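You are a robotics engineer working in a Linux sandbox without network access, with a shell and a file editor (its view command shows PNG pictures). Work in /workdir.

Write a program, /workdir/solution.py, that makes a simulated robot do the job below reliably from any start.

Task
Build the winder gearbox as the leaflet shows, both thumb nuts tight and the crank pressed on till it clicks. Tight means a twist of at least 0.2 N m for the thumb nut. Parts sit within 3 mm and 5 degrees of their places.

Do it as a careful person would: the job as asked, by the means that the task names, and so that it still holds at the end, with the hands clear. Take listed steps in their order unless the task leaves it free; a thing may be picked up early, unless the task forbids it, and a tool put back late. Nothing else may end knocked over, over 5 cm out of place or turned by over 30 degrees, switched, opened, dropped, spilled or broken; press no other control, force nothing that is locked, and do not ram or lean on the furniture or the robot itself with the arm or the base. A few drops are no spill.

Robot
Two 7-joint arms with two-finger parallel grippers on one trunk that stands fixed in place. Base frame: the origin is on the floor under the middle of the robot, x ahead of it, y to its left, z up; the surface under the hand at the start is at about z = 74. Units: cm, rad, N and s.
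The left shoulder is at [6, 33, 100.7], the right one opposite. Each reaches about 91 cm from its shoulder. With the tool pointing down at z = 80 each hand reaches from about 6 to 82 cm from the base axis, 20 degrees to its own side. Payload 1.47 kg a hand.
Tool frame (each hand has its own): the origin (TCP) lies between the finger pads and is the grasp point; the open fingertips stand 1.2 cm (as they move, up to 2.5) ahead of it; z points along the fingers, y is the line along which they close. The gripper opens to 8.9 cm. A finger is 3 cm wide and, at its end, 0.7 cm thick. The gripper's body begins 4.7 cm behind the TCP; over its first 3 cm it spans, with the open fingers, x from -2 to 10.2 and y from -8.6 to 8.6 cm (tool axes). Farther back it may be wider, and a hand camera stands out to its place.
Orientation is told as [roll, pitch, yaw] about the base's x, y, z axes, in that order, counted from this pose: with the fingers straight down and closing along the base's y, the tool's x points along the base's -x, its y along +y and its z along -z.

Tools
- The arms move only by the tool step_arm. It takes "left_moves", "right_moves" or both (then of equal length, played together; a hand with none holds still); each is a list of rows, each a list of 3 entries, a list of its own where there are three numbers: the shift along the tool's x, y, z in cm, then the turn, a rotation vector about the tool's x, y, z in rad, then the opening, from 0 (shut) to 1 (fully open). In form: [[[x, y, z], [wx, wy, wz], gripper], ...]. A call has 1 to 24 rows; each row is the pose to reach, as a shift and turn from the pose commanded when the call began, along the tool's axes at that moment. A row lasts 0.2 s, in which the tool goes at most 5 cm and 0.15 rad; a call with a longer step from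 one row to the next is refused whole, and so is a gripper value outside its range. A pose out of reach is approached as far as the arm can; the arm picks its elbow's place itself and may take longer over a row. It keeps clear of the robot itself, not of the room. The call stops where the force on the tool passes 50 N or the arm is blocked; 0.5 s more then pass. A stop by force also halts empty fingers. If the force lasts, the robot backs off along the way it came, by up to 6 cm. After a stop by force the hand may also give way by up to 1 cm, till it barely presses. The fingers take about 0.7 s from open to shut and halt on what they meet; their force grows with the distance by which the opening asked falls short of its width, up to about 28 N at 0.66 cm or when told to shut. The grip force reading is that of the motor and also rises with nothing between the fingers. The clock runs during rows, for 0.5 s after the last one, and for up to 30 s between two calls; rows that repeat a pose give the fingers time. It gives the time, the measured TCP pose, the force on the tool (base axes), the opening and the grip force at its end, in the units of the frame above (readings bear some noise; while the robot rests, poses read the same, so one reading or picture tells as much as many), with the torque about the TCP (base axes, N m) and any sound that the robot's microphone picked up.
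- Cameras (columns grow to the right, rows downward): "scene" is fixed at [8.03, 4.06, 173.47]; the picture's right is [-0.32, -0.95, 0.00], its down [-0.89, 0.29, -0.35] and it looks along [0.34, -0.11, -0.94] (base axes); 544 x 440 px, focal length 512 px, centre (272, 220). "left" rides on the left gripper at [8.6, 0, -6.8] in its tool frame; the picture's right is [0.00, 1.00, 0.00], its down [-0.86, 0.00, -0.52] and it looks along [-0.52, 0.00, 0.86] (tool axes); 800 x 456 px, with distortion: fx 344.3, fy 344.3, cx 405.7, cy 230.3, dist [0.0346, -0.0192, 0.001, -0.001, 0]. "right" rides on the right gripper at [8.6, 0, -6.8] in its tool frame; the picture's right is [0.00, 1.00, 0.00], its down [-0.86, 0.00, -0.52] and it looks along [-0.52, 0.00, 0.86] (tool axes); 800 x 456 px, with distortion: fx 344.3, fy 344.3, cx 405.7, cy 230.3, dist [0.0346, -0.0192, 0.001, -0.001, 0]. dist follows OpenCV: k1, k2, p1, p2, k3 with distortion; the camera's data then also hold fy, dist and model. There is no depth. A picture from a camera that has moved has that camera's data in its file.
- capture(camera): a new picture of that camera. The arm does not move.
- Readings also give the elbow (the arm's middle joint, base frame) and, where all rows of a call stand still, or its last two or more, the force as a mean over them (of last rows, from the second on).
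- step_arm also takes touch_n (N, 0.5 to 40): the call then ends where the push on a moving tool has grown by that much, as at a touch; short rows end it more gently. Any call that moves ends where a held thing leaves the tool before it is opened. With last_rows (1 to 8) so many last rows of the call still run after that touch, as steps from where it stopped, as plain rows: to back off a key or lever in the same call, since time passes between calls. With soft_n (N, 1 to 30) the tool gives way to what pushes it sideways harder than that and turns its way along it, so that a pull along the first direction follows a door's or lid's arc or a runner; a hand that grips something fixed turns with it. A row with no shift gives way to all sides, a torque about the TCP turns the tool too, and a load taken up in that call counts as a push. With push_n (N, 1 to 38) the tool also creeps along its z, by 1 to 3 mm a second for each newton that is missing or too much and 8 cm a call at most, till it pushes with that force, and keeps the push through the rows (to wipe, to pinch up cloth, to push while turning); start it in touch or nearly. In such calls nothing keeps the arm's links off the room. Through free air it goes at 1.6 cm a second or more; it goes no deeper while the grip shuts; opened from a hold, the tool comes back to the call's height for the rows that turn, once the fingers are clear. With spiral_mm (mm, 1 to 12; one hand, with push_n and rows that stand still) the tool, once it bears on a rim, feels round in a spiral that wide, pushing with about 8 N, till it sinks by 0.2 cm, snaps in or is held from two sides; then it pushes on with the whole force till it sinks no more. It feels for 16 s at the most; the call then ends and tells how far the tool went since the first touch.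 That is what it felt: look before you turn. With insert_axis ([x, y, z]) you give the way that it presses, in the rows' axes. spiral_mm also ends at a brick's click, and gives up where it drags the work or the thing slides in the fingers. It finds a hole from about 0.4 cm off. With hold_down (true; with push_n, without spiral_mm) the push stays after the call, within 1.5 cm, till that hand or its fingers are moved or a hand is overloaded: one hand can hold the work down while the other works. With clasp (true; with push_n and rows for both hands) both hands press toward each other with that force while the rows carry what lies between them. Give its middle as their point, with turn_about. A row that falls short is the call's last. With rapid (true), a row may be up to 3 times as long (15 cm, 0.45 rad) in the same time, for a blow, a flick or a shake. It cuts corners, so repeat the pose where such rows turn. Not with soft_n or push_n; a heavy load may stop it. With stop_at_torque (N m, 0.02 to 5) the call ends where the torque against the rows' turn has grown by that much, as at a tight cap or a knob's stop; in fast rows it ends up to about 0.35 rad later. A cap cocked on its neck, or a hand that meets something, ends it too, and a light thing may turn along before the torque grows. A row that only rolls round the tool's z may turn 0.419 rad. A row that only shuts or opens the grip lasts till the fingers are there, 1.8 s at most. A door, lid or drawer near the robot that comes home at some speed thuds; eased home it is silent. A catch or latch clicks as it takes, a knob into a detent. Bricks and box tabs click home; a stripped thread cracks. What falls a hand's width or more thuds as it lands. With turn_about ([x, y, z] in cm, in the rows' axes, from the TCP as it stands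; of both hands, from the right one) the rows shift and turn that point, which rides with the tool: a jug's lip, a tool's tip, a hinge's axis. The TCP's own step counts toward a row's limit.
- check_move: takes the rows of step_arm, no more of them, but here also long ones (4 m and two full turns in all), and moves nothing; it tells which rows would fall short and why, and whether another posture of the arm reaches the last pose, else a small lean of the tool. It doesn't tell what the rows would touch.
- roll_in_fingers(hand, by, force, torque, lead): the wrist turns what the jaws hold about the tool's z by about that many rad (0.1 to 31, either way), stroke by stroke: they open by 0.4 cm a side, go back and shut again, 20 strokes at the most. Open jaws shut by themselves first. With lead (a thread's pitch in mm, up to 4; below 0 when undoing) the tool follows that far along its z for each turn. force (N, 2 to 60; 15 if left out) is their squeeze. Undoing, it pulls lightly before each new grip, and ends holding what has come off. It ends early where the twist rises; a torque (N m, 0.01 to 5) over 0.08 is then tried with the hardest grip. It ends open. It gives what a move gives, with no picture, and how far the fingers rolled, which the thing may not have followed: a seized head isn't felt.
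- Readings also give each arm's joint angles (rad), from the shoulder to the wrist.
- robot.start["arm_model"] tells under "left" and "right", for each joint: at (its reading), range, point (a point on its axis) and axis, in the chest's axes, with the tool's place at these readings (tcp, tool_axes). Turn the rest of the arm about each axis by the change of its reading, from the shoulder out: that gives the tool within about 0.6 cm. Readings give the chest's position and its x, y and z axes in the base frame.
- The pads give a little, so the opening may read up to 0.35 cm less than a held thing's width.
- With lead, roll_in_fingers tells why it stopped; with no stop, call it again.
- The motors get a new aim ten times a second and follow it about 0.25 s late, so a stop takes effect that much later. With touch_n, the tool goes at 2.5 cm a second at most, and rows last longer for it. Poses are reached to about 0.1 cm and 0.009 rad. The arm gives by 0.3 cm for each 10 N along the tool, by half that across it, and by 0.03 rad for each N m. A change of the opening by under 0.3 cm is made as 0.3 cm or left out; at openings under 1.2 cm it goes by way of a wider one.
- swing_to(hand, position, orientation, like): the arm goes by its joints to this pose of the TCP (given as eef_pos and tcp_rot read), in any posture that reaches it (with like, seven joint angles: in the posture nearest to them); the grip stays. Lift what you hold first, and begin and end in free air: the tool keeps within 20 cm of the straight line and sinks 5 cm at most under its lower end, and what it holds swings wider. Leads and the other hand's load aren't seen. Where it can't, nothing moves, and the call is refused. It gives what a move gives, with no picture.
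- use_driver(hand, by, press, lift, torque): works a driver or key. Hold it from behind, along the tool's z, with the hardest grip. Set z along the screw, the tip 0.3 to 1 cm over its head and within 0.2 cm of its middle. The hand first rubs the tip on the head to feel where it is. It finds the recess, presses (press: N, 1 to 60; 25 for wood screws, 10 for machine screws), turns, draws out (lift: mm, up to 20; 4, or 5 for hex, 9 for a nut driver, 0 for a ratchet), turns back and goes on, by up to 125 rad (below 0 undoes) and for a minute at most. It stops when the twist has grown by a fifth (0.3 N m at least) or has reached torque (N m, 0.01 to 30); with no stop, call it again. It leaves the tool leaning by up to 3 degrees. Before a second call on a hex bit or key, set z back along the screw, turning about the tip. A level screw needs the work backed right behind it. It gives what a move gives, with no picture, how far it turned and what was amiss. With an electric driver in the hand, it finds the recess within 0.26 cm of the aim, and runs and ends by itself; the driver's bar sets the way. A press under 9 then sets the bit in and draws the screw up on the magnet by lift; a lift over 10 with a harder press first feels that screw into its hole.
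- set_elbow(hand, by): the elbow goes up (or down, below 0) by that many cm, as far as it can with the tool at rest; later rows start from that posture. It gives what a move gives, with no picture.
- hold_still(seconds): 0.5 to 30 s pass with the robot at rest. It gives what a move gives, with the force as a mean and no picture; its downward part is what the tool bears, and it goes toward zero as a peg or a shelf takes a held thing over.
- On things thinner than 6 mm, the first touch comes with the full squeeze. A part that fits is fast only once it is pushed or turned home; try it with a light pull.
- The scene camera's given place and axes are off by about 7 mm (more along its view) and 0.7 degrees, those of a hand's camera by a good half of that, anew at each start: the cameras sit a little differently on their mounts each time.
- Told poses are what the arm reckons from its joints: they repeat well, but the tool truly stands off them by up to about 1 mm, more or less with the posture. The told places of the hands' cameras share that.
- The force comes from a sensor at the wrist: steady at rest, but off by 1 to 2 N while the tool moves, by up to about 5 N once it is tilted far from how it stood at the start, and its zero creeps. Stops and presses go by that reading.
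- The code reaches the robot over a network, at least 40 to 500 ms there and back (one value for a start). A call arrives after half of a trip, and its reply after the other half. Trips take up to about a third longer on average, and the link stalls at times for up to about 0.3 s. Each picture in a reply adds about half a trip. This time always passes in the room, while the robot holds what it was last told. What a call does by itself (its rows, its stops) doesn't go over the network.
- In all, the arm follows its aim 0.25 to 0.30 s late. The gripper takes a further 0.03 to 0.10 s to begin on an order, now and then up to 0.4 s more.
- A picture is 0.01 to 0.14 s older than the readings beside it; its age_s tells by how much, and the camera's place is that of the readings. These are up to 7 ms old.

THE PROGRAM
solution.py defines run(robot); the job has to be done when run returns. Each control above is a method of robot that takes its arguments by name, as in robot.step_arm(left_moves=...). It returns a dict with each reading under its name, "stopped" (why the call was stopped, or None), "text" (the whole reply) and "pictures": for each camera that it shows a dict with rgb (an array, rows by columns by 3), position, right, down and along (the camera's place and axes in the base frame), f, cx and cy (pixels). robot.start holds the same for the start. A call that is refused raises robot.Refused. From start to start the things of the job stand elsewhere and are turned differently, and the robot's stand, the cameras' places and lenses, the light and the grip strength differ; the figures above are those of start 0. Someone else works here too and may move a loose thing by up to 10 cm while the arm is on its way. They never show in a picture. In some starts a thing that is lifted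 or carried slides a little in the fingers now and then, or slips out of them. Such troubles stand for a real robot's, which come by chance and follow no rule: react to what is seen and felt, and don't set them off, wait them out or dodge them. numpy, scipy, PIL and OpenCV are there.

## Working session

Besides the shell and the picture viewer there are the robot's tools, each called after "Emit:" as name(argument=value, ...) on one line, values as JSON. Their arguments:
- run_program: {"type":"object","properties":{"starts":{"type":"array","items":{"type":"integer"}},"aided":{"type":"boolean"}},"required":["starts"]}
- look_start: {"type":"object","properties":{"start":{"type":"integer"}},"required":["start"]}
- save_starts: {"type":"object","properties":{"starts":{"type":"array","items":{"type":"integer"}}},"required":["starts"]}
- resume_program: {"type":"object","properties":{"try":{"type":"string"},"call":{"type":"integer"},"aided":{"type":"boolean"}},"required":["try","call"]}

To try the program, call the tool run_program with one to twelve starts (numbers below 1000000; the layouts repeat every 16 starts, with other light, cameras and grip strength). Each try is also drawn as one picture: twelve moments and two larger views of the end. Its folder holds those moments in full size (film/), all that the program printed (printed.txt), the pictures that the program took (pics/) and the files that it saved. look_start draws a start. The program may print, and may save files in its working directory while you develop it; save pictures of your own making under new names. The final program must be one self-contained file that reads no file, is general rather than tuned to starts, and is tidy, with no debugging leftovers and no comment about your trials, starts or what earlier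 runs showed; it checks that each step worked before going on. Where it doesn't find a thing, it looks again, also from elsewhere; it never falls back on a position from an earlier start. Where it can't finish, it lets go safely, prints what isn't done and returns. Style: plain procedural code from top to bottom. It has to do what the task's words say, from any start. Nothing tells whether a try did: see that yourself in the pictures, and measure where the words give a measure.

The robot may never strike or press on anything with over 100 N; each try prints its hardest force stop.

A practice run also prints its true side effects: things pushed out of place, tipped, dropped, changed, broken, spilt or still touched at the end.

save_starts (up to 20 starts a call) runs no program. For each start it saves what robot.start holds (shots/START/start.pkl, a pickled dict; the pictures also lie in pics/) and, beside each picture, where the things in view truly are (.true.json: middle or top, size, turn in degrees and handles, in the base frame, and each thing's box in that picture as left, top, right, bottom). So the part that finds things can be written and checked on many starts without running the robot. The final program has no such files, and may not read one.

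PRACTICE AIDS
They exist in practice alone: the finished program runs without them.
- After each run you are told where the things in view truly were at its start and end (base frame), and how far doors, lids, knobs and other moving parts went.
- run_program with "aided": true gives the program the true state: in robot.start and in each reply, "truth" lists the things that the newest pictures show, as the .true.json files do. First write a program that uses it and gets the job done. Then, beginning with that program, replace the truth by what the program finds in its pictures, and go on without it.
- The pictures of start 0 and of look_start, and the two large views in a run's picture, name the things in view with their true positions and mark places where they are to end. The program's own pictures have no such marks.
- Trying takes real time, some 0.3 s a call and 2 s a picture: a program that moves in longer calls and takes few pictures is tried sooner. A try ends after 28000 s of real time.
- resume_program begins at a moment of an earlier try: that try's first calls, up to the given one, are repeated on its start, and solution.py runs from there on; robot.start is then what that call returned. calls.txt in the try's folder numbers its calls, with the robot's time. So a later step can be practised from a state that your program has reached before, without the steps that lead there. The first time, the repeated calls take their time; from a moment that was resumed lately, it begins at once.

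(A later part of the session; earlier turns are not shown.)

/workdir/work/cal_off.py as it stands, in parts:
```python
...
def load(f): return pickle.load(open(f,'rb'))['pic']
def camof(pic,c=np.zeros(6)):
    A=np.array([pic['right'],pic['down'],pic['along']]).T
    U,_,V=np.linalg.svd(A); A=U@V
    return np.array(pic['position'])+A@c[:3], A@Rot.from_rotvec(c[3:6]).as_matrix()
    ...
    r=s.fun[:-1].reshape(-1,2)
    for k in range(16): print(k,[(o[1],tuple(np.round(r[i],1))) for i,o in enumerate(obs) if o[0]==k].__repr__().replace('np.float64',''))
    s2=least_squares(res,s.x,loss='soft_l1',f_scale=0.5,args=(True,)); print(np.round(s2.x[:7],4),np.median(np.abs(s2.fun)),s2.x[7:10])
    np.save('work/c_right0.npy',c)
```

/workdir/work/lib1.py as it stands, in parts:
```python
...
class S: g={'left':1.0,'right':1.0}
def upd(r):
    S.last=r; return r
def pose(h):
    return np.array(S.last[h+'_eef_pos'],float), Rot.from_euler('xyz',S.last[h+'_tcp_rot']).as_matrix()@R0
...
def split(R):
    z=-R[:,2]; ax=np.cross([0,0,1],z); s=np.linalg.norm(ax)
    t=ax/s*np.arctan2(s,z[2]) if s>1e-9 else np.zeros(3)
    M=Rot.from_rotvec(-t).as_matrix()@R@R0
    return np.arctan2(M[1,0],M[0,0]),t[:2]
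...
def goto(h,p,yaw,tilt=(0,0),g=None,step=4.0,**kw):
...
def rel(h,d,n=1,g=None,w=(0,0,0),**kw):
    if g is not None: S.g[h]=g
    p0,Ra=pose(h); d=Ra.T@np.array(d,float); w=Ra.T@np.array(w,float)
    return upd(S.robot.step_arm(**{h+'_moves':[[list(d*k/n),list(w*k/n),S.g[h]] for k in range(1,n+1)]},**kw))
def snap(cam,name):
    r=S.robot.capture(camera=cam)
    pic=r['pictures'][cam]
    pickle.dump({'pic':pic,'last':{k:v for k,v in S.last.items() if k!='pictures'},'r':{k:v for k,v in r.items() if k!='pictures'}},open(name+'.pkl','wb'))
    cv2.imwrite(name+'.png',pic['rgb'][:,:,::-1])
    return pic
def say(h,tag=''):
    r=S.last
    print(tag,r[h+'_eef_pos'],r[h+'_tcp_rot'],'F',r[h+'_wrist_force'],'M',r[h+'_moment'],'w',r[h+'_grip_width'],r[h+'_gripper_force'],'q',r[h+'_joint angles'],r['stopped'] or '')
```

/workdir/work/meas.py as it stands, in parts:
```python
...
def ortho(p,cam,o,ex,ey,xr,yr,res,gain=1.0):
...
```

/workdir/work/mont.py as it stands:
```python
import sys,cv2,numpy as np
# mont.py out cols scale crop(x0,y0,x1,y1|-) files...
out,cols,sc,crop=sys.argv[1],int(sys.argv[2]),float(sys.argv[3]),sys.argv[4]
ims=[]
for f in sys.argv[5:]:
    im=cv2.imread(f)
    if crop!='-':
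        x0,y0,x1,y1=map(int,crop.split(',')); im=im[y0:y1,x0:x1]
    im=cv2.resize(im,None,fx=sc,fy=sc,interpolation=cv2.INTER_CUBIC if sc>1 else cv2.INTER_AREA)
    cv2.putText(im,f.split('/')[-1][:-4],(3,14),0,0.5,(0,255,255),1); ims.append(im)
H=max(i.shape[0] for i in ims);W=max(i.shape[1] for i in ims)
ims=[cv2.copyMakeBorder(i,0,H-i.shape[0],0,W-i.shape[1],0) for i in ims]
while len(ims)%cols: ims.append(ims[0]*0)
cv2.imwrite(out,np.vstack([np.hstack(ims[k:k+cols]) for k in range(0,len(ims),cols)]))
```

Emit:
run_program(starts=[0])

```text
start 0: the program ran to its end; ended at 56 s after 36 calls; force stops 0; side effects: none; picture: runs/006_start0/film.png
truly, at the start (base frame, cm): crank gear middle [67.8, 23.0, 77.9], turned 9.0 degrees; double gear middle [48.2, 28.7, 77.0], turned 162.0 degrees; spool pinion middle [47.5, 18.3, 77.3], turned -5.0 degrees; ball bearing middle [32.3, -27.7, 74.4], turned 153.0 degrees; ball bearing middle [38.7, -14.9, 74.4], turned 76.0 degrees; ball bearing middle [32.0, -36.5, 74.4], turned 152.0 degrees; ball bearing middle [45.0, -31.0, 74.4], turned 55.0 degrees; ball bearing middle [52.0, -26.3, 74.4], turned -136.0 degrees; ball bearing middle [57.5, -9.4, 74.4], turned -51.0 degrees; bearing plate middle [37.5, 11.9, 74.4], turned -92.0 degrees; spacer tube middle [37.5, -6.1, 76.0], turned 173.0 degrees; spacer tube middle [57.5, 12.7, 76.0], turned 134.0 degrees; thumb nut middle [28.1, -6.1, 74.6], turned -164.0 degrees; thumb nut middle [47.9, -43.2, 74.6], turned -137.0 degrees; crank middle [32.7, 27.9, 74.9], turned -94.0 degrees; gear holder middle [47.3, 16.4, 74.7], turned -87.0 degrees
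truly, at the end (base frame, cm): double gear middle [48.2, 28.7, 77.0], turned 162.0 degrees; spool pinion middle [47.5, 18.3, 77.3], turned -5.0 degrees; ball bearing middle [32.3, -27.7, 74.4], turned 153.0 degrees; ball bearing middle [38.7, -14.9, 74.4], turned 76.0 degrees; ball bearing middle [32.0, -36.5, 74.4], turned 152.0 degrees; ball bearing middle [45.0, -31.0, 74.4], turned 55.0 degrees; ball bearing middle [52.0, -26.3, 74.4], turned -136.0 degrees; ball bearing middle [57.5, -9.4, 74.4], turned -51.0 degrees; bearing plate middle [37.5, 11.9, 74.4], turned -92.0 degrees; spacer tube middle [37.5, -6.1, 76.0], turned 173.0 degrees; thumb nut middle [28.1, -6.1, 74.6], turned -164.0 degrees; thumb nut middle [47.9, -43.2, 74.6], turned -137.0 degrees; crank middle [32.7, 27.9, 74.9], turned -94.0 degrees; gearbox base middle [48.5, -7.0, 77.8], turned -90.0 degrees; gear holder middle [47.3, 16.4, 74.7], turned -87.0 degrees; gearbox leaflet middle [77.1, -4.8, 87.3], turned -87.0 degrees
 0.01, 0.01] w 8.87 0.1 q [0.714, -0.103, -0.161, 2.058, -0.021, 1.19, -2.278] 
0 [48.6, -7.06, 88.22] [-0.003, -0.005, -0.003] F [0.2, -0.5, -0.1] M [0.08, 0.04, 0.0] w 8.87 0.1 q [0.778, 0.457, -0.028, 1.679, 0.014, 0.998, -2.4] 
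1 [48.49, -6.97, 87.95] [-0.002, 0.0, 0.801] F [0.1, -0.5, -0.1] M [0.07, 0.02, 0.0] w 8.87 0.1 q [0.902, 0.466, -0.176, 1.682, 0.094, 1.0, -1.646] 
2 [48.43, -7.01, 87.99] [0.004, 0.0, 1.569] F [0.1, -0.3, 0.0] M [0.05, 0.03, 0.0] w 8.87 0.2 q [0.986, 0.476, -0.276, 1.677, 0.15, 1.012, -0.913] 
3 [48.53, -6.99, 87.97] [-0.002, 0.0, 2.302] F [0.1, 0.0, -0.3] M [0.01, 0.01, 0.0] w 8.87 0.0 q [1.1, 0.496, -0.414, 1.676, 0.223, 1.018, -0.229] 
4 [48.44, -7.01, 88.02] [0.002, 0.002, 3.14] F [-0.2, -0.3, -0.3] M [0.05, -0.03, 0.0] w 8.87 0.0 q [1.223, 0.525, -0.567, 1.674, 0.319, 1.033, 0.552] 
5 [45.45, -6.99, 84.94] [0.0, 0.0, 3.138] F [0.1, -0.3, -0.4] M [0.04, 0.03, 0.0] w 8.87 0.0 q [1.272, 0.497, -0.55, 1.808, 0.318, 0.927, 0.578] 
6 [48.57, -1.99, 88.1] [0.002, 0.0, 3.138] F [0.2, -0.1, 0.2] M [0.02, 0.03, 0.0] w 8.87 0.1 q [1.237, 0.426, -0.625, 1.827, 0.297, 0.981, 0.485] 
7 [48.55, -6.88, 87.87] [-0.007, 0.496, -3.142] F [0.0, -0.3, -0.3] M [0.05, -0.01, 0.03] w 8.87 0.1 q [1.639, 0.442, -0.852, 2.065, -0.126, 0.459, 0.997] 
8 [48.46, -7.17, 88.02] [0.005, -0.002, -2.304] F [0.0, -0.4, -0.1] M [0.06, 0.0, 0.0] w 8.87 0.0 q [1.339, 0.572, -0.717, 1.667, 0.422, 1.058, 1.328] 
9 [48.54, -6.96, 88.01] [0.002, 0.002, -1.564] F [0.1, -0.2, -0.2] M [0.03, 0.01, 0.01] w 8.87 0.0 q [1.415, 0.621, -0.829, 1.656, 0.503, 1.091, 2.018] 
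10 [48.45, -9.96, 87.99] [-0.007, -0.398, -1.567] F [0.1, -0.3, 0.0] M [0.04, 0.02, -0.01] w 8.87 0.0 q [1.299, 0.48, -0.672, 1.848, 0.86, 0.824, 1.716] 
 [43.98, -11.98, 97.98] [0.0, -0.002, 1.574] F [0.5, -0.4, -0.1] M [0.03, 0.02, 0.0] w 8.87 0.0 q [-0.525, -0.227, 0.962, 2.136, 0.206, 1.143, 1.906] 
 [44.07, 6.97, 104.02] [-0.211, -0.882, -1.295] F [-0.2, -0.2, -0.1] M [0.0, -0.02, 0.02] w 8.87 0.0 q [0.853, -0.3, -0.534, 2.332, 0.895, 0.951, 1.562] 
 [44.03, -12.04, 97.99] [0.0, -0.002, 3.142] F [-0.1, 0.1, -0.1] M [-0.03, -0.02, 0.02] w 8.87 0.0 q [-0.293, -0.171, 0.754, 2.136, 0.129, 1.134, 0.4] 
 [43.97, -12.02, 97.95] [0.0, -0.002, 1.571] F [-0.1, -0.2, -0.3] M [0.03, -0.01, 0.01] w 2.65 0.0 q [-0.541, -0.234, 0.974, 2.138, 0.215, 1.145, 1.901] 
 [44.03, -11.96, 98.03] [0.002, -0.002, 3.138] F [0.0, 0.0, -0.1] M [0.01, 0.0, 0.01] w 2.65 0.1 q [-0.305, -0.171, 0.768, 2.135, 0.131, 1.138, 0.403]
```

```bash
cd /workdir; sed -e 's#runs/005_start0/cal{k}.pkl.) for k in range(16)#runs/006_start0/cal{k}.pkl'"'"') for k in range(11)#; s/c_right0/c_left0/; s/for k in range(16): print/for k in range(0): print/' work/cal_off.py > work/cal_l.py; python3 work/cal_l.py 2>/dev/null; cd runs/006_start0;  python3 ../../work/mont.py ../../work/m.png 2 1 - gripa10.png gripb10.png gripa3.png gripb3.png
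```

```text
45 [ 0.1253 -0.0244  0.5628 -0.0072 -0.0054  0.0019] rms 0.10977466700262539
45 [ 0.1252 -0.0244  0.5628 -0.0072 -0.0054  0.0019] rms 0.1097996891869002
44 [ 0.1252 -0.0244  0.5628 -0.0072 -0.0054  0.0019] rms 0.11123513704637844
[[  45.175  -10.617   75.117]
 [  45.168   -6.988   75.118]
 [  45.175   -3.361   75.117]
 [  57.492   -9.395   74.873]
 [  51.982  -26.296   74.818]
 [-190.294 -738.474 -598.566]]
[np.float32(0.768), np.float32(0.749), np.float32(0.755), np.float32(2.217), np.float32(2.171), np.float64(nan)]
[ 0.1269 -0.0452  0.4956 -0.0081 -0.0054  0.0018  0.0039] 0.0950437162564981 [ 45.17550332 -10.61679276  75.1100836 ]
```

View /workdir/work/m.png

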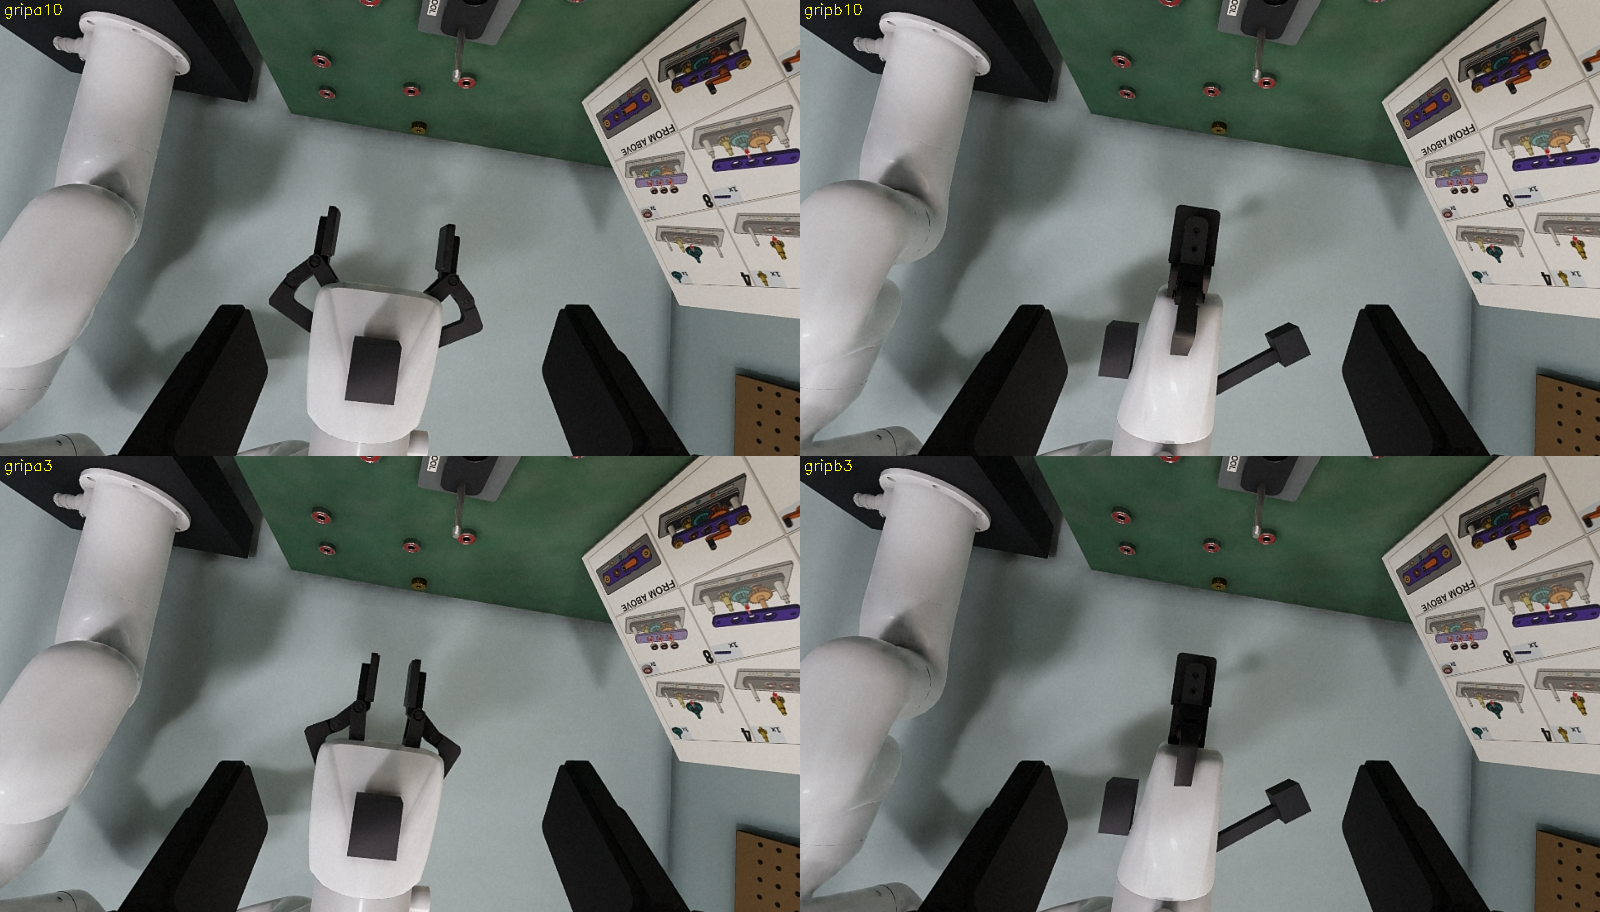

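```bash
cd /workdir; cat > work/a.py <<'E'
import sys; sys.path.insert(0,'work')
from meas import *
cl=np.load('work/c_left0.npy')
out=[]
for n in('gripa3','gripb3','gripa10'):
    p=load(f'runs/006_start0/{n}.pkl'); cam=camof(p,cl)
    out.append(ortho(p,cam,[44,-12,98],[1,0,0],[0,0,1],(-9,11),(-3.2,16),0.038,0.6))
top=np.hstack(out)
out=[]
for n,c in(('cg_side',[67.8,23,74]),('dg_side',[48.2,28.7,74]),('sp_side',[47.5,18.3,74.3])):
    p=load(f'runs/003_start0/{n}.pkl'); cam=camof(p,cl); d=np.array(c)-cam[0]; ex=np.cross(d,[0,0,1]); ex/=np.linalg.norm(ex)
    out.append(ortho(p,cam,c,ex,[0,0,1],(-3.15,3.15),(-0.5,8.4),0.012,0.7))
bot=np.hstack(out); W=min(top.shape[1],bot.shape[1])
cv2.imwrite('work/m.png',np.vstack([top[:,:W],bot[:,:W]]))
out=[]
p=load('runs/003_start0/crank_top.pkl'); cam=camof(p,cl)
a=np.radians(-94); ex=np.array([np.cos(a),np.sin(a),0]); ey=np.cross(ex,[0,0,1])
out.append(ortho(p,cam,[32.7,27.9,74.9],ex,ey,(-4,4),(-3,3),0.012,0.7))
p=load('runs/003_start0/crank_sock.pkl'); cam=camof(p,cl)
out.append(ortho(p,cam,np.array([32.7,27.9,74.9])-ey*2.3,ex,[0,0,1],(-4,4),(-3,3),0.012,0.6))
top=np.hstack(out)
p=load('runs/003_start0/plate_top.pkl'); cam=camof(p,cl)
a=np.radians(-92); ex=np.array([np.cos(a),np.sin(a),0]); ey=np.cross(ex,[0,0,1])
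bot=ortho(p,cam,[37.5,11.9,74.9],ex,ey,(-10,10),(-2.6,2.6),0.015,0.6); W=min(top.shape[1],bot.shape[1])
cv2.imwrite('work/m2.png',np.vstack([top[:,:W],bot[:,:W]]))
E
python3 work/a.py
```

```text
(no output)
```

View /workdir/work/m.png

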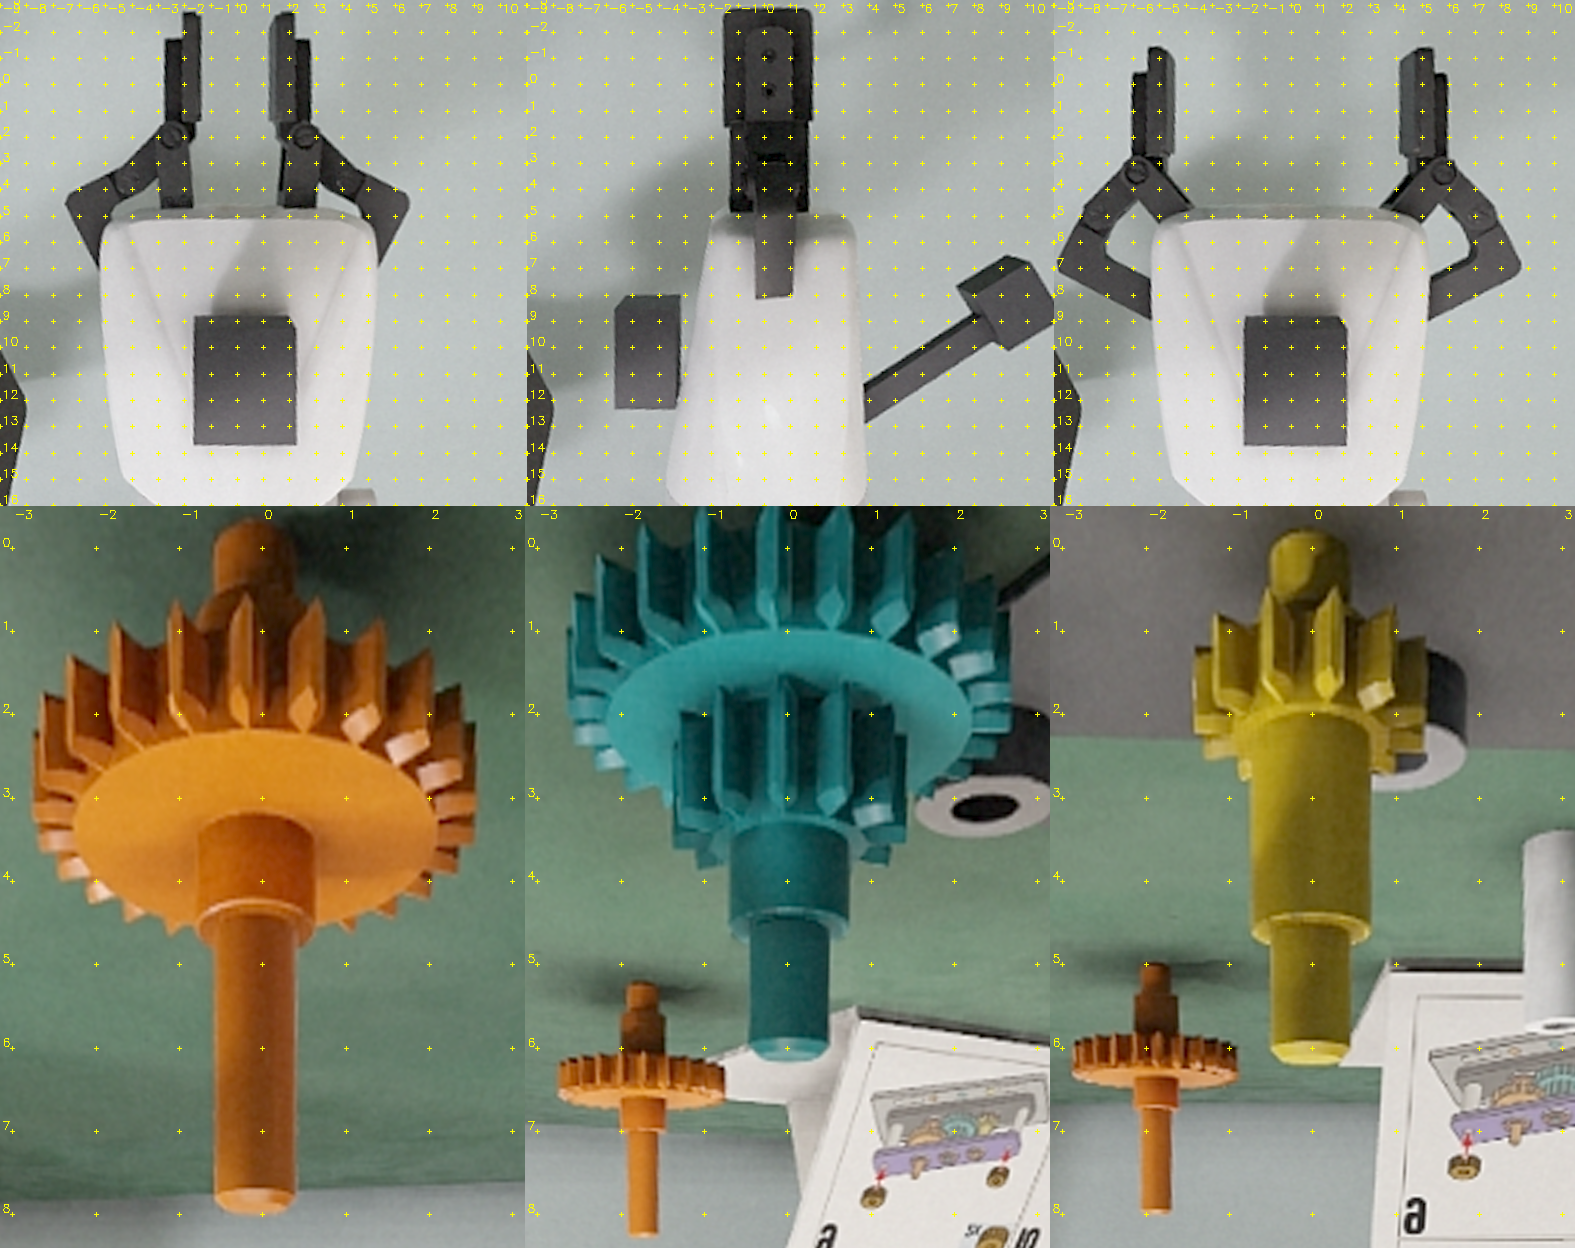

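View /workdir/work/m2.png

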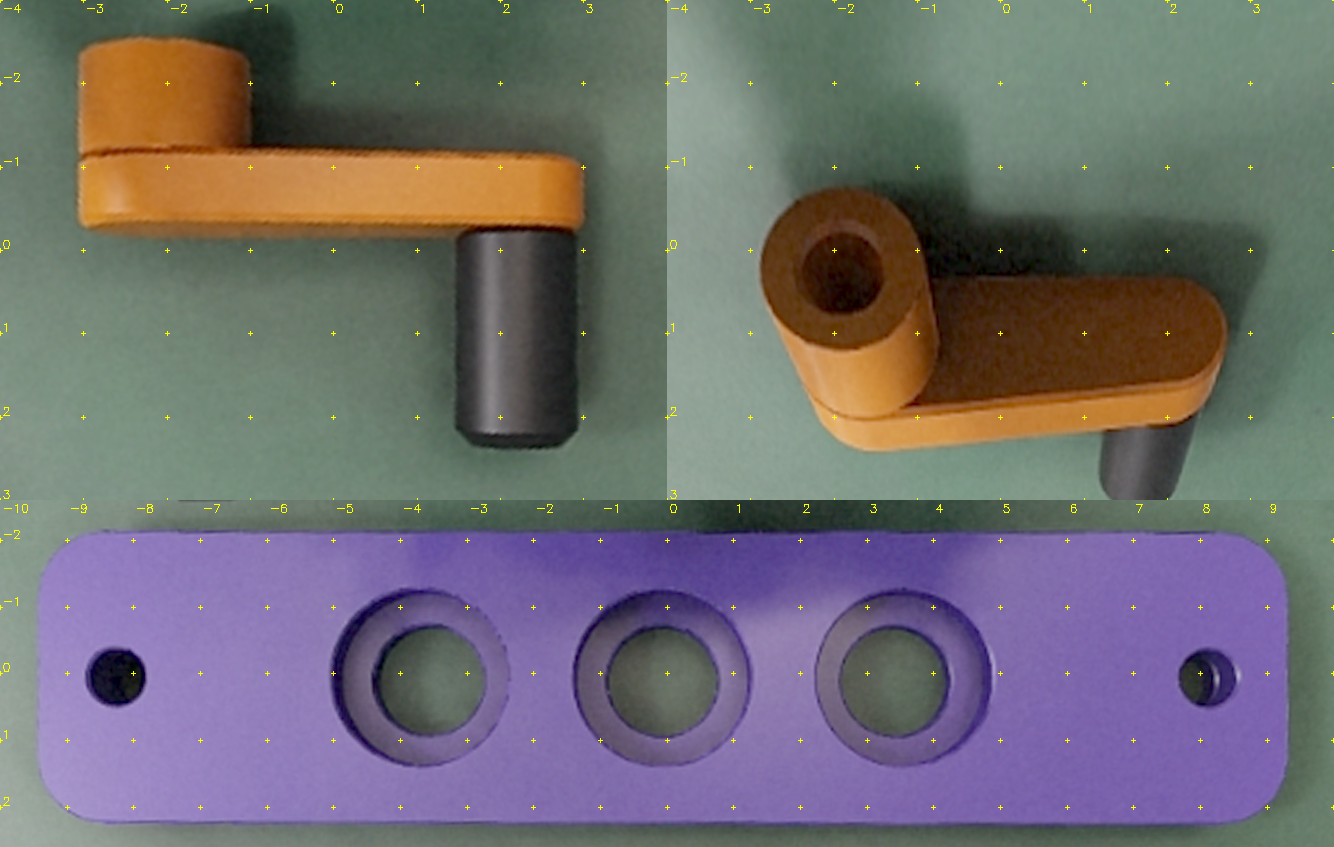

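```bash
cd /workdir; cat >> work/lib1.py <<'E'
def tip(w): return -2.98+np.sqrt(5.5**2-(w/2-0.93)**2)
def op(w): return (w+0.05)/8.95
def exact(h,p,yaw,tilt=(0,0),tol=0.035):
    goto(h,p,yaw,tilt)
    for i in range(4):
        p0,R=pose(h); e=np.array(p)-p0
        if np.abs(e).max()<tol: break
        rel(h,e*0.8)
def elbow(h):
    upd(S.robot.set_elbow(hand=h,by=10))
def short(h,tag=''):
    r=S.last
    print(tag,'t',r['time'],r[h+'_eef_pos'],r[h+'_tcp_rot'],'F',r[h+'_wrist_force'],'M',r[h+'_moment'],'w',r[h+'_grip_width'],r[h+'_gripper_force'],r['stopped'] or '', '|'.join(l for l in r['text'].split('\n') if not l.startswith(('left','right','chest','time','stopped'))))
def still(h,n=1,**kw):
    return upd(S.robot.step_arm(**{h+'_moves':[[[0,0,0],[0,0,0],S.g[h]]]*n},**kw))
def tell(names):
    for t in S.last.get('truth',[]):
        if any(n in t['name'] for n in names): print('   T',t['name'],t['centre'],t['yaw'],t['tilt'])
E
cat work/lib1.py > solution.py; cat >> solution.py <<'E'
def run(robot):
    S.robot=robot; S.last=robot.start
    goto('left',[35,38,103],0.5)
    h='right'; Y=1.5708
    goto(h,[44,-25,100],0.9)
    for k,(b,off) in enumerate([((44.9,-30.98),(0,0)),((51.9,-26.35),(0.1,0)),((57.45,-9.39),(0,0.15))]):
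        z=74.03+0.5+tip(2.6)
        goto(h,[b[0],b[1],88],Y,g=op(4.2)); 
        exact(h,[b[0],b[1],z+1.5],Y); snap(h,f'pre{k}')
        exact(h,[b[0],b[1],z],Y); short(h,'at')
        rel(h,[0,0,0],g=0); short(h,'grip')
        p=pose(h)[0]
        rel(h,[0,0,10],n=3); short(h,'lift')
        s=np.array([48.42+off[0],-6.98+3.63*(k-1)+off[1]])
        goto(h,[s[0],s[1],87],Y)
        exact(h,[s[0],s[1],z+1.9+0.3],Y); short(h,'hover'); snap(h,f'hover{k}')
        rel(h,[0,0,-1.0],n=10,touch_n=3); short(h,'touch')
        still(h,2,push_n=15,spiral_mm=3); short(h,'spiral'); snap(h,f'in{k}')
        rel(h,[0,0,0],g=op(3.6)); rel(h,[0,0,4],n=1); snap(h,f'after{k}'); 
        goto(h,[s[0],s[1],88],Y); elbow(h); say(h,'elbow')
E
```

```text
(no output)
```

Emit:
run_program(starts=[0])

```text
start 0: the program ran to its end; ended at 120 s after 71 calls; force stops 0; side effects: none; picture: runs/007_start0/film.png
truly, at the start (base frame, cm): crank gear middle [67.8, 23.0, 77.9], turned 9.0 degrees; double gear middle [48.2, 28.7, 77.0], turned 162.0 degrees; spool pinion middle [47.5, 18.3, 77.3], turned -5.0 degrees; ball bearing middle [32.3, -27.7, 74.4], turned 153.0 degrees; ball bearing middle [38.7, -14.9, 74.4], turned 76.0 degrees; ball bearing middle [32.0, -36.5, 74.4], turned 152.0 degrees; ball bearing middle [45.0, -31.0, 74.4], turned 55.0 degrees; ball bearing middle [52.0, -26.3, 74.4], turned -136.0 degrees; ball bearing middle [57.5, -9.4, 74.4], turned -51.0 degrees; bearing plate middle [37.5, 11.9, 74.4], turned -92.0 degrees; spacer tube middle [37.5, -6.1, 76.0], turned 173.0 degrees; spacer tube middle [57.5, 12.7, 76.0], turned 134.0 degrees; thumb nut middle [28.1, -6.1, 74.6], turned -164.0 degrees; thumb nut middle [47.9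, -43.2, 74.6], turned -137.0 degrees; crank middle [32.7, 27.9, 74.9], turned -94.0 degrees; gear holder middle [47.3, 16.4, 74.7], turned -87.0 degrees
truly, at the end (base frame, cm): crank gear middle [67.8, 23.0, 77.9], turned 9.0 degrees; double gear middle [48.2, 28.7, 77.0], turned 162.0 degrees; spool pinion middle [47.5, 18.3, 77.3], turned -5.0 degrees; ball bearing middle [32.3, -27.7, 74.4], turned 153.0 degrees; ball bearing middle [38.7, -14.9, 74.4], turned 76.0 degrees; ball bearing middle [32.0, -36.5, 74.4], turned 152.0 degrees; ball bearing middle [45.5, -31.0, 74.4], turned 53.0 degrees; ball bearing middle [51.9, -26.4, 74.4], turned -136.0 degrees; ball bearing middle [48.6, -3.3, 75.9], turned -45.0 degrees; bearing plate middle [37.5, 11.9, 74.4], turned -92.0 degrees; spacer tube middle [37.5, -6.1, 76.0], turned 173.0 degrees; spacer tube middle [57.5, 12.7, 76.0], turned 134.0 degrees; thumb nut middle [28.1, -6.1, 74.6], turned -164.0 degrees; crank middle [32.7, 27.9, 74.9], turned -94.0 degrees; gearbox base middle [48.5, -7.0, 77.8], turned -90.0 degrees; gear holder middle [47.3, 16.4, 74.7], turned -87.0 degrees
: [0.06, -0.04, 0.0]
elbow [48.43, -10.65, 87.94] [0.002, -0.006, 1.576] F [0.0, -0.1, 0.1] M [0.01, -0.01, 0.01] w 3.6 0.0 q [-0.291, 0.199, 0.801, 2.135, -0.18, 0.874, 2.182] 
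at t 54.2 [51.88, -26.37, 77.06] [-0.002, -0.005, 1.569] F [0.1, -0.1, 0.1] M [0.01, 0.01, 0.01] w 4.19 0.1  
grip t 55.8 [51.9, -26.34, 77.2] [-0.003, -0.003, 1.569] F [-0.9, 0.2, 4.1] M [-0.03, 0.01, 0.01] w 0.0 21.9  
lift t 57.0 [51.75, -26.41, 83.75] [-0.003, -0.003, 1.569] F [-0.2, -0.4, -0.4] M [0.04, -0.02, 0.01] w 0.0 20.1 stopped in row 3 (right hand): the held thing left the tool; the commanded pose is now the measured one 
hover t 63.4 [48.52, -7.05, 79.17] [0.005, 0.002, 1.569] F [0.1, 0.2, 0.0] M [-0.03, 0.02, 0.01] w 0.0 20.1  
touch t 66.4 [48.5, -7.05, 78.43] [0.005, 0.002, 1.569] F [-0.1, -0.1, 0.1] M [0.01, -0.04, 0.02] w 0.0 20.5 stopped in row 10 (right hand): the force on the tool changed by as much as was asked; the commanded pose now lies on the row's line, as far along as the tool got 
spiral t 83.7 [48.44, -6.9, 78.41] [0.002, 0.0, 1.583] F [-4.1, -2.4, 9.8] M [0.01, 0.08, -0.03] w 0.0 22.1  the right tool went since the first touch: [-0.05, 0.13, 0.0]
elbow [48.5, -6.95, 88.06] [0.002, 0.0, 1.574] F [0.2, 0.2, -0.3] M [-0.02, 0.02, 0.01] w 3.6 0.0 q [-0.112, 0.253, 0.696, 2.056, -0.204, 0.902, 2.264] 
at t 95.1 [57.48, -9.39, 77.06] [0.0, -0.007, 1.567] F [-0.2, 0.1, -0.1] M [-0.03, -0.06, 0.02] w 4.19 0.0  
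grip t 96.2 [57.44, -9.45, 77.0] [0.0, -0.007, 1.567] F [0.1, 0.2, 0.0] M [-0.03, 0.01, 0.02] w 2.56 27.8  
lift t 97.5 [57.39, -9.44, 87.03] [0.0, -0.007, 1.567] F [0.2, -0.3, -0.7] M [0.04, 0.03, 0.02] w 2.56 27.8  
hover t 101.1 [48.45, -3.22, 79.27] [-0.002, 0.003, 1.572] F [-0.1, -0.2, -0.4] M [0.03, -0.02, 0.02] w 2.56 27.7  
touch t 103.2 [48.46, -3.16, 78.99] [-0.002, 0.003, 1.572] F [-0.3, -0.1, 0.3] M [0.01, -0.01, 0.02] w 2.56 27.8 stopped in row 5 (right hand): the force on the tool changed by as much as was asked; the commanded pose now lies on the row's line, as far along as the tool got 
spiral t 114.7 [48.62, -3.36, 78.53] [0.024, 0.0, 1.602] F [-0.6, -0.3, 0.5] M [-0.03, 0.02, 0.01] w 2.52 28.0 stopped in row 2 (right hand): it sank and bears again, or is held from two sides; the commanded pose is now the measured one the right tool went since the first touch: [0.09, -0.26, -0.45]
elbow [48.46, -3.19, 88.04] [0.004, -0.002, 1.573] F [0.1, -0.2, -0.3] M [0.04, 0.01, 0.01] w 3.64 0.0 q [0.532, 0.26, 0.086, 1.974, -0.024, 0.911, 2.197]
```

```bash
cd /workdir; cat runs/007_start0/printed.txt | cut -c1-400
```

```text
at t 15.7 [44.9, -30.96, 77.02] [0.002, 0.0, 1.569] F [-0.2, 0.2, -0.2] M [-0.02, -0.03, 0.01] w 4.19 0.0  
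grip t 17.0 [44.94, -30.95, 77.21] [0.0, 0.0, 1.569] F [-1.3, 0.2, 5.8] M [-0.03, 0.02, 0.01] w 0.0 22.3  
lift t 18.1 [44.84, -31.0, 83.79] [0.0, 0.0, 1.569] F [-0.2, -0.1, -0.3] M [0.01, -0.03, 0.01] w 0.0 21.7 stopped in row 3 (right hand): the held thing left the tool; the commanded pose is now the measured one 
hover t 22.2 [48.42, -10.59, 79.21] [0.0, -0.002, 1.578] F [0.0, -0.3, 0.2] M [0.04, 0.0, 0.0] w 0.0 22.2  
touch t 25.2 [48.42, -10.65, 78.43] [0.0, -0.002, 1.578] F [-0.2, 0.0, 0.4] M [0.01, -0.05, 0.01] w 0.0 22.0 stopped in row 10 (right hand): the force on the tool changed by as much as was asked; the commanded pose now lies on the row's line, as far along as the tool got 
spiral t 42.5 [48.47, -10.69, 78.43] [-0.004, -0.002, 1.567] F [-1.0, -1.5, 9.1] M [-0.13, 0.02, -0.01] w 0.0 22.0  the right tool went since the first touch: [0.06, -0.04, 0.0]
elbow [48.43, -10.65, 87.94] [0.002, -0.006, 1.576] F [0.0, -0.1, 0.1] M [0.01, -0.01, 0.01] w 3.6 0.0 q [-0.291, 0.199, 0.801, 2.135, -0.18, 0.874, 2.182] 
at t 54.2 [51.88, -26.37, 77.06] [-0.002, -0.005, 1.569] F [0.1, -0.1, 0.1] M [0.01, 0.01, 0.01] w 4.19 0.1  
grip t 55.8 [51.9, -26.34, 77.2] [-0.003, -0.003, 1.569] F [-0.9, 0.2, 4.1] M [-0.03, 0.01, 0.01] w 0.0 21.9  
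lift t 57.0 [51.75, -26.41, 83.75] [-0.003, -0.003, 1.569] F [-0.2, -0.4, -0.4] M [0.04, -0.02, 0.01] w 0.0 20.1 stopped in row 3 (right hand): the held thing left the tool; the commanded pose is now the measured one 
hover t 63.4 [48.52, -7.05, 79.17] [0.005, 0.002, 1.569] F [0.1, 0.2, 0.0] M [-0.03, 0.02, 0.01] w 0.0 20.1  
touch t 66.4 [48.5, -7.05, 78.43] [0.005, 0.002, 1.569] F [-0.1, -0.1, 0.1] M [0.01, -0.04, 0.02] w 0.0 20.5 stopped in row 10 (right hand): the force on the tool changed by as much as was asked; the commanded pose now lies on the row's line, as far along as the tool got 
spiral t 83.7 [48.44, -6.9, 78.41] [0.002, 0.0, 1.583] F [-4.1, -2.4, 9.8] M [0.01, 0.08, -0.03] w 0.0 22.1  the right tool went since the first touch: [-0.05, 0.13, 0.0]
elbow [48.5, -6.95, 88.06] [0.002, 0.0, 1.574] F [0.2, 0.2, -0.3] M [-0.02, 0.02, 0.01] w 3.6 0.0 q [-0.112, 0.253, 0.696, 2.056, -0.204, 0.902, 2.264] 
at t 95.1 [57.48, -9.39, 77.06] [0.0, -0.007, 1.567] F [-0.2, 0.1, -0.1] M [-0.03, -0.06, 0.02] w 4.19 0.0  
grip t 96.2 [57.44, -9.45, 77.0] [0.0, -0.007, 1.567] F [0.1, 0.2, 0.0] M [-0.03, 0.01, 0.02] w 2.56 27.8  
lift t 97.5 [57.39, -9.44, 87.03] [0.0, -0.007, 1.567] F [0.2, -0.3, -0.7] M [0.04, 0.03, 0.02] w 2.56 27.8  
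hover t 101.1 [48.45, -3.22, 79.27] [-0.002, 0.003, 1.572] F [-0.1, -0.2, -0.4] M [0.03, -0.02, 0.02] w 2.56 27.7  
touch t 103.2 [48.46, -3.16, 78.99] [-0.002, 0.003, 1.572] F [-0.3, -0.1, 0.3] M [0.01, -0.01, 0.02] w 2.56 27.8 stopped in row 5 (right hand): the force on the tool changed by as much as was asked; the commanded pose now lies on the row's line, as far along as the tool got 
spiral t 114.7 [48.62, -3.36, 78.53] [0.024, 0.0, 1.602] F [-0.6, -0.3, 0.5] M [-0.03, 0.02, 0.01] w 2.52 28.0 stopped in row 2 (right hand): it sank and bears again, or is held from two sides; the commanded pose is now the measured one the right tool went since the first touch: [0.09, -0.26, -0.45]
elbow [48.46, -3.19, 88.04] [0.004, -0.002, 1.573] F [0.1, -0.2, -0.3] M [0.04, 0.01, 0.01] w 3.64 0.0 q [0.532, 0.26, 0.086, 1.974, -0.024, 0.911, 2.197] 
```

```bash
cd /workdir; cd runs/007_start0;  python3 ../../work/mont.py ../../work/m.png 4 1.5 270,150,530,400 pre2.png hover2.png in2.png after2.png
```

```text
(no output)
```

View /workdir/work/m.png

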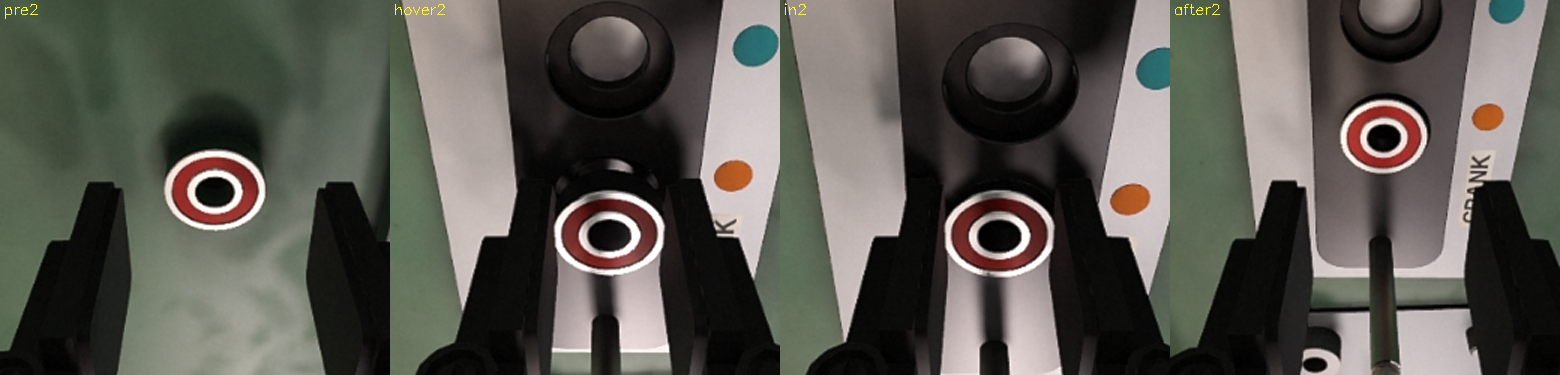

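```bash
cd /workdir; cat > work/a.py <<'E'
import json,pickle,cv2,numpy as np
import matplotlib; matplotlib.use('Agg')
E
python3 -c "import matplotlib" ; cat > work/a.py <<'E'
import json,pickle,cv2,numpy as np
win={'crank gear':(10,45),'crank':(10,45),'double gear':(165,215),'spool pinion':(30,75),'thumb nut':(20,65),'ball bearing':(-25,20),'bearing plate':(225,300)}
st={k:[] for k in list(win)+['table']}
for s in range(16):
    d=pickle.load(open(f'shots/{s}/start.pkl','rb'))
    for c in ('left','right'):
        t=json.load(open(f'shots/{s}/pics/000_{c}.true.json'))
        im=cv2.GaussianBlur(d['pictures'][c]['rgb'].astype(np.float32)/255,(0,0),0.8)
        hsv=cv2.cvtColor(im,cv2.COLOR_RGB2HSV); H,S,V=cv2.split(hsv); H=np.where(H>330,H-360,H)
        m=(H>75)&(H<170)&(S>0.2)&(V>0.1); st['table'].append([s,*np.percentile(H[m],[1,50,99]),*np.percentile(S[m],[5,50,99]),*np.percentile(V[m],[5,50,95])])
        for th in t['things']:
            if 'box' not in th or th['name'] not in win: continue
            b=th['box']
            if b[0]<0 or b[1]<0 or b[2]>800 or b[3]>300: continue
            sl=np.s_[b[1]:b[3],b[0]:b[2]]; lo,hi=win[th['name']]
            m=(H[sl]>lo)&(H[sl]<hi)&(S[sl]>0.2)&(V[sl]>0.08)
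            m=cv2.erode(m.astype(np.uint8),np.ones((3,3)))>0
            if m.sum()<10: continue
            st[th['name']].append([s,*np.percentile(H[sl][m],[5,50,95]),*np.percentile(S[sl][m],[5,50,95]),*np.percentile(V[sl][m],[5,50,95])])
np.set_printoptions(precision=2,suppress=True,linewidth=200)
for k,v in st.items():
    v=np.array(v)[:,1:]; print(k,len(v)); print('  min',v.min(0)); print('  med',np.median(v,0)); print('  max',v.max(0))
E
python3 work/a.py
```

```text
crank gear 9
  min [16.59 22.62 25.22  0.47  0.64  0.93  0.22  0.57  0.7 ]
  med [19.26 25.5  28.81  0.66  0.84  0.98  0.31  0.68  0.79]
  max [21.32 27.29 31.6   0.76  0.94  0.98  0.35  0.75  0.92]
crank 18
  min [17.96 22.   24.88  0.46  0.69  0.9   0.11  0.45  0.67]
  med [21.46 26.96 29.94  0.61  0.82  0.94  0.2   0.65  0.84]
  max [25.9  29.82 32.06  0.74  0.87  0.98  0.37  0.82  0.97]
double gear 17
  min [172.53 175.89 178.57   0.24   0.37   0.87   0.11   0.22   0.33]
  med [176.32 179.53 182.18   0.58   0.72   0.92   0.13   0.28   0.47]
  max [180.94 184.26 186.5    0.67   0.79   0.94   0.21   0.35   0.57]
spool pinion 6
  min [40.9  45.49 50.38  0.39  0.73  0.93  0.22  0.41  0.69]
  med [42.06 46.55 53.04  0.47  0.75  0.94  0.29  0.57  0.83]
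  max [46.79 49.95 55.43  0.6   0.85  0.97  0.37  0.64  0.95]
thumb nut 38
  min [33.65 36.1  42.14  0.52  0.58  0.69  0.11  0.28  0.3 ]
  med [40.07 41.41 45.61  0.63  0.77  0.82  0.23  0.39  0.42]
  max [45.93 46.81 49.46  0.7   0.82  0.9   0.42  0.98  1.  ]
ball bearing 120
  min [-2.03  0.85  1.46  0.31  0.4   0.43  0.22  0.33  0.36]
  med [2.52 3.76 5.95 0.42 0.59 0.71 0.39 0.49 0.54]
  max [ 7.85  9.5  14.06  0.57  0.73  0.83  0.67  0.69  0.76]
bearing plate 17
  min [248.79 253.82 256.24   0.32   0.4    0.5    0.2    0.46   0.58]
  med [253.04 257.72 260.44   0.39   0.5    0.59   0.29   0.6    0.66]
  max [260.52 266.49 269.97   0.51   0.6    0.71   0.49   0.74   0.83]
table 32
  min [ 80.76 104.98 124.97   0.2    0.24   0.31   0.15   0.24   0.35]
  med [103.4  127.38 137.81   0.21   0.28   0.38   0.2    0.31   0.45]
  max [134.02 146.92 157.7    0.23   0.3    0.42   0.27   0.37   0.52]Traceback (most recent call last):
  File "<string>", line 1, in <module>
    import matplotlib
ModuleNotFoundError: No module named 'matplotlib'
```

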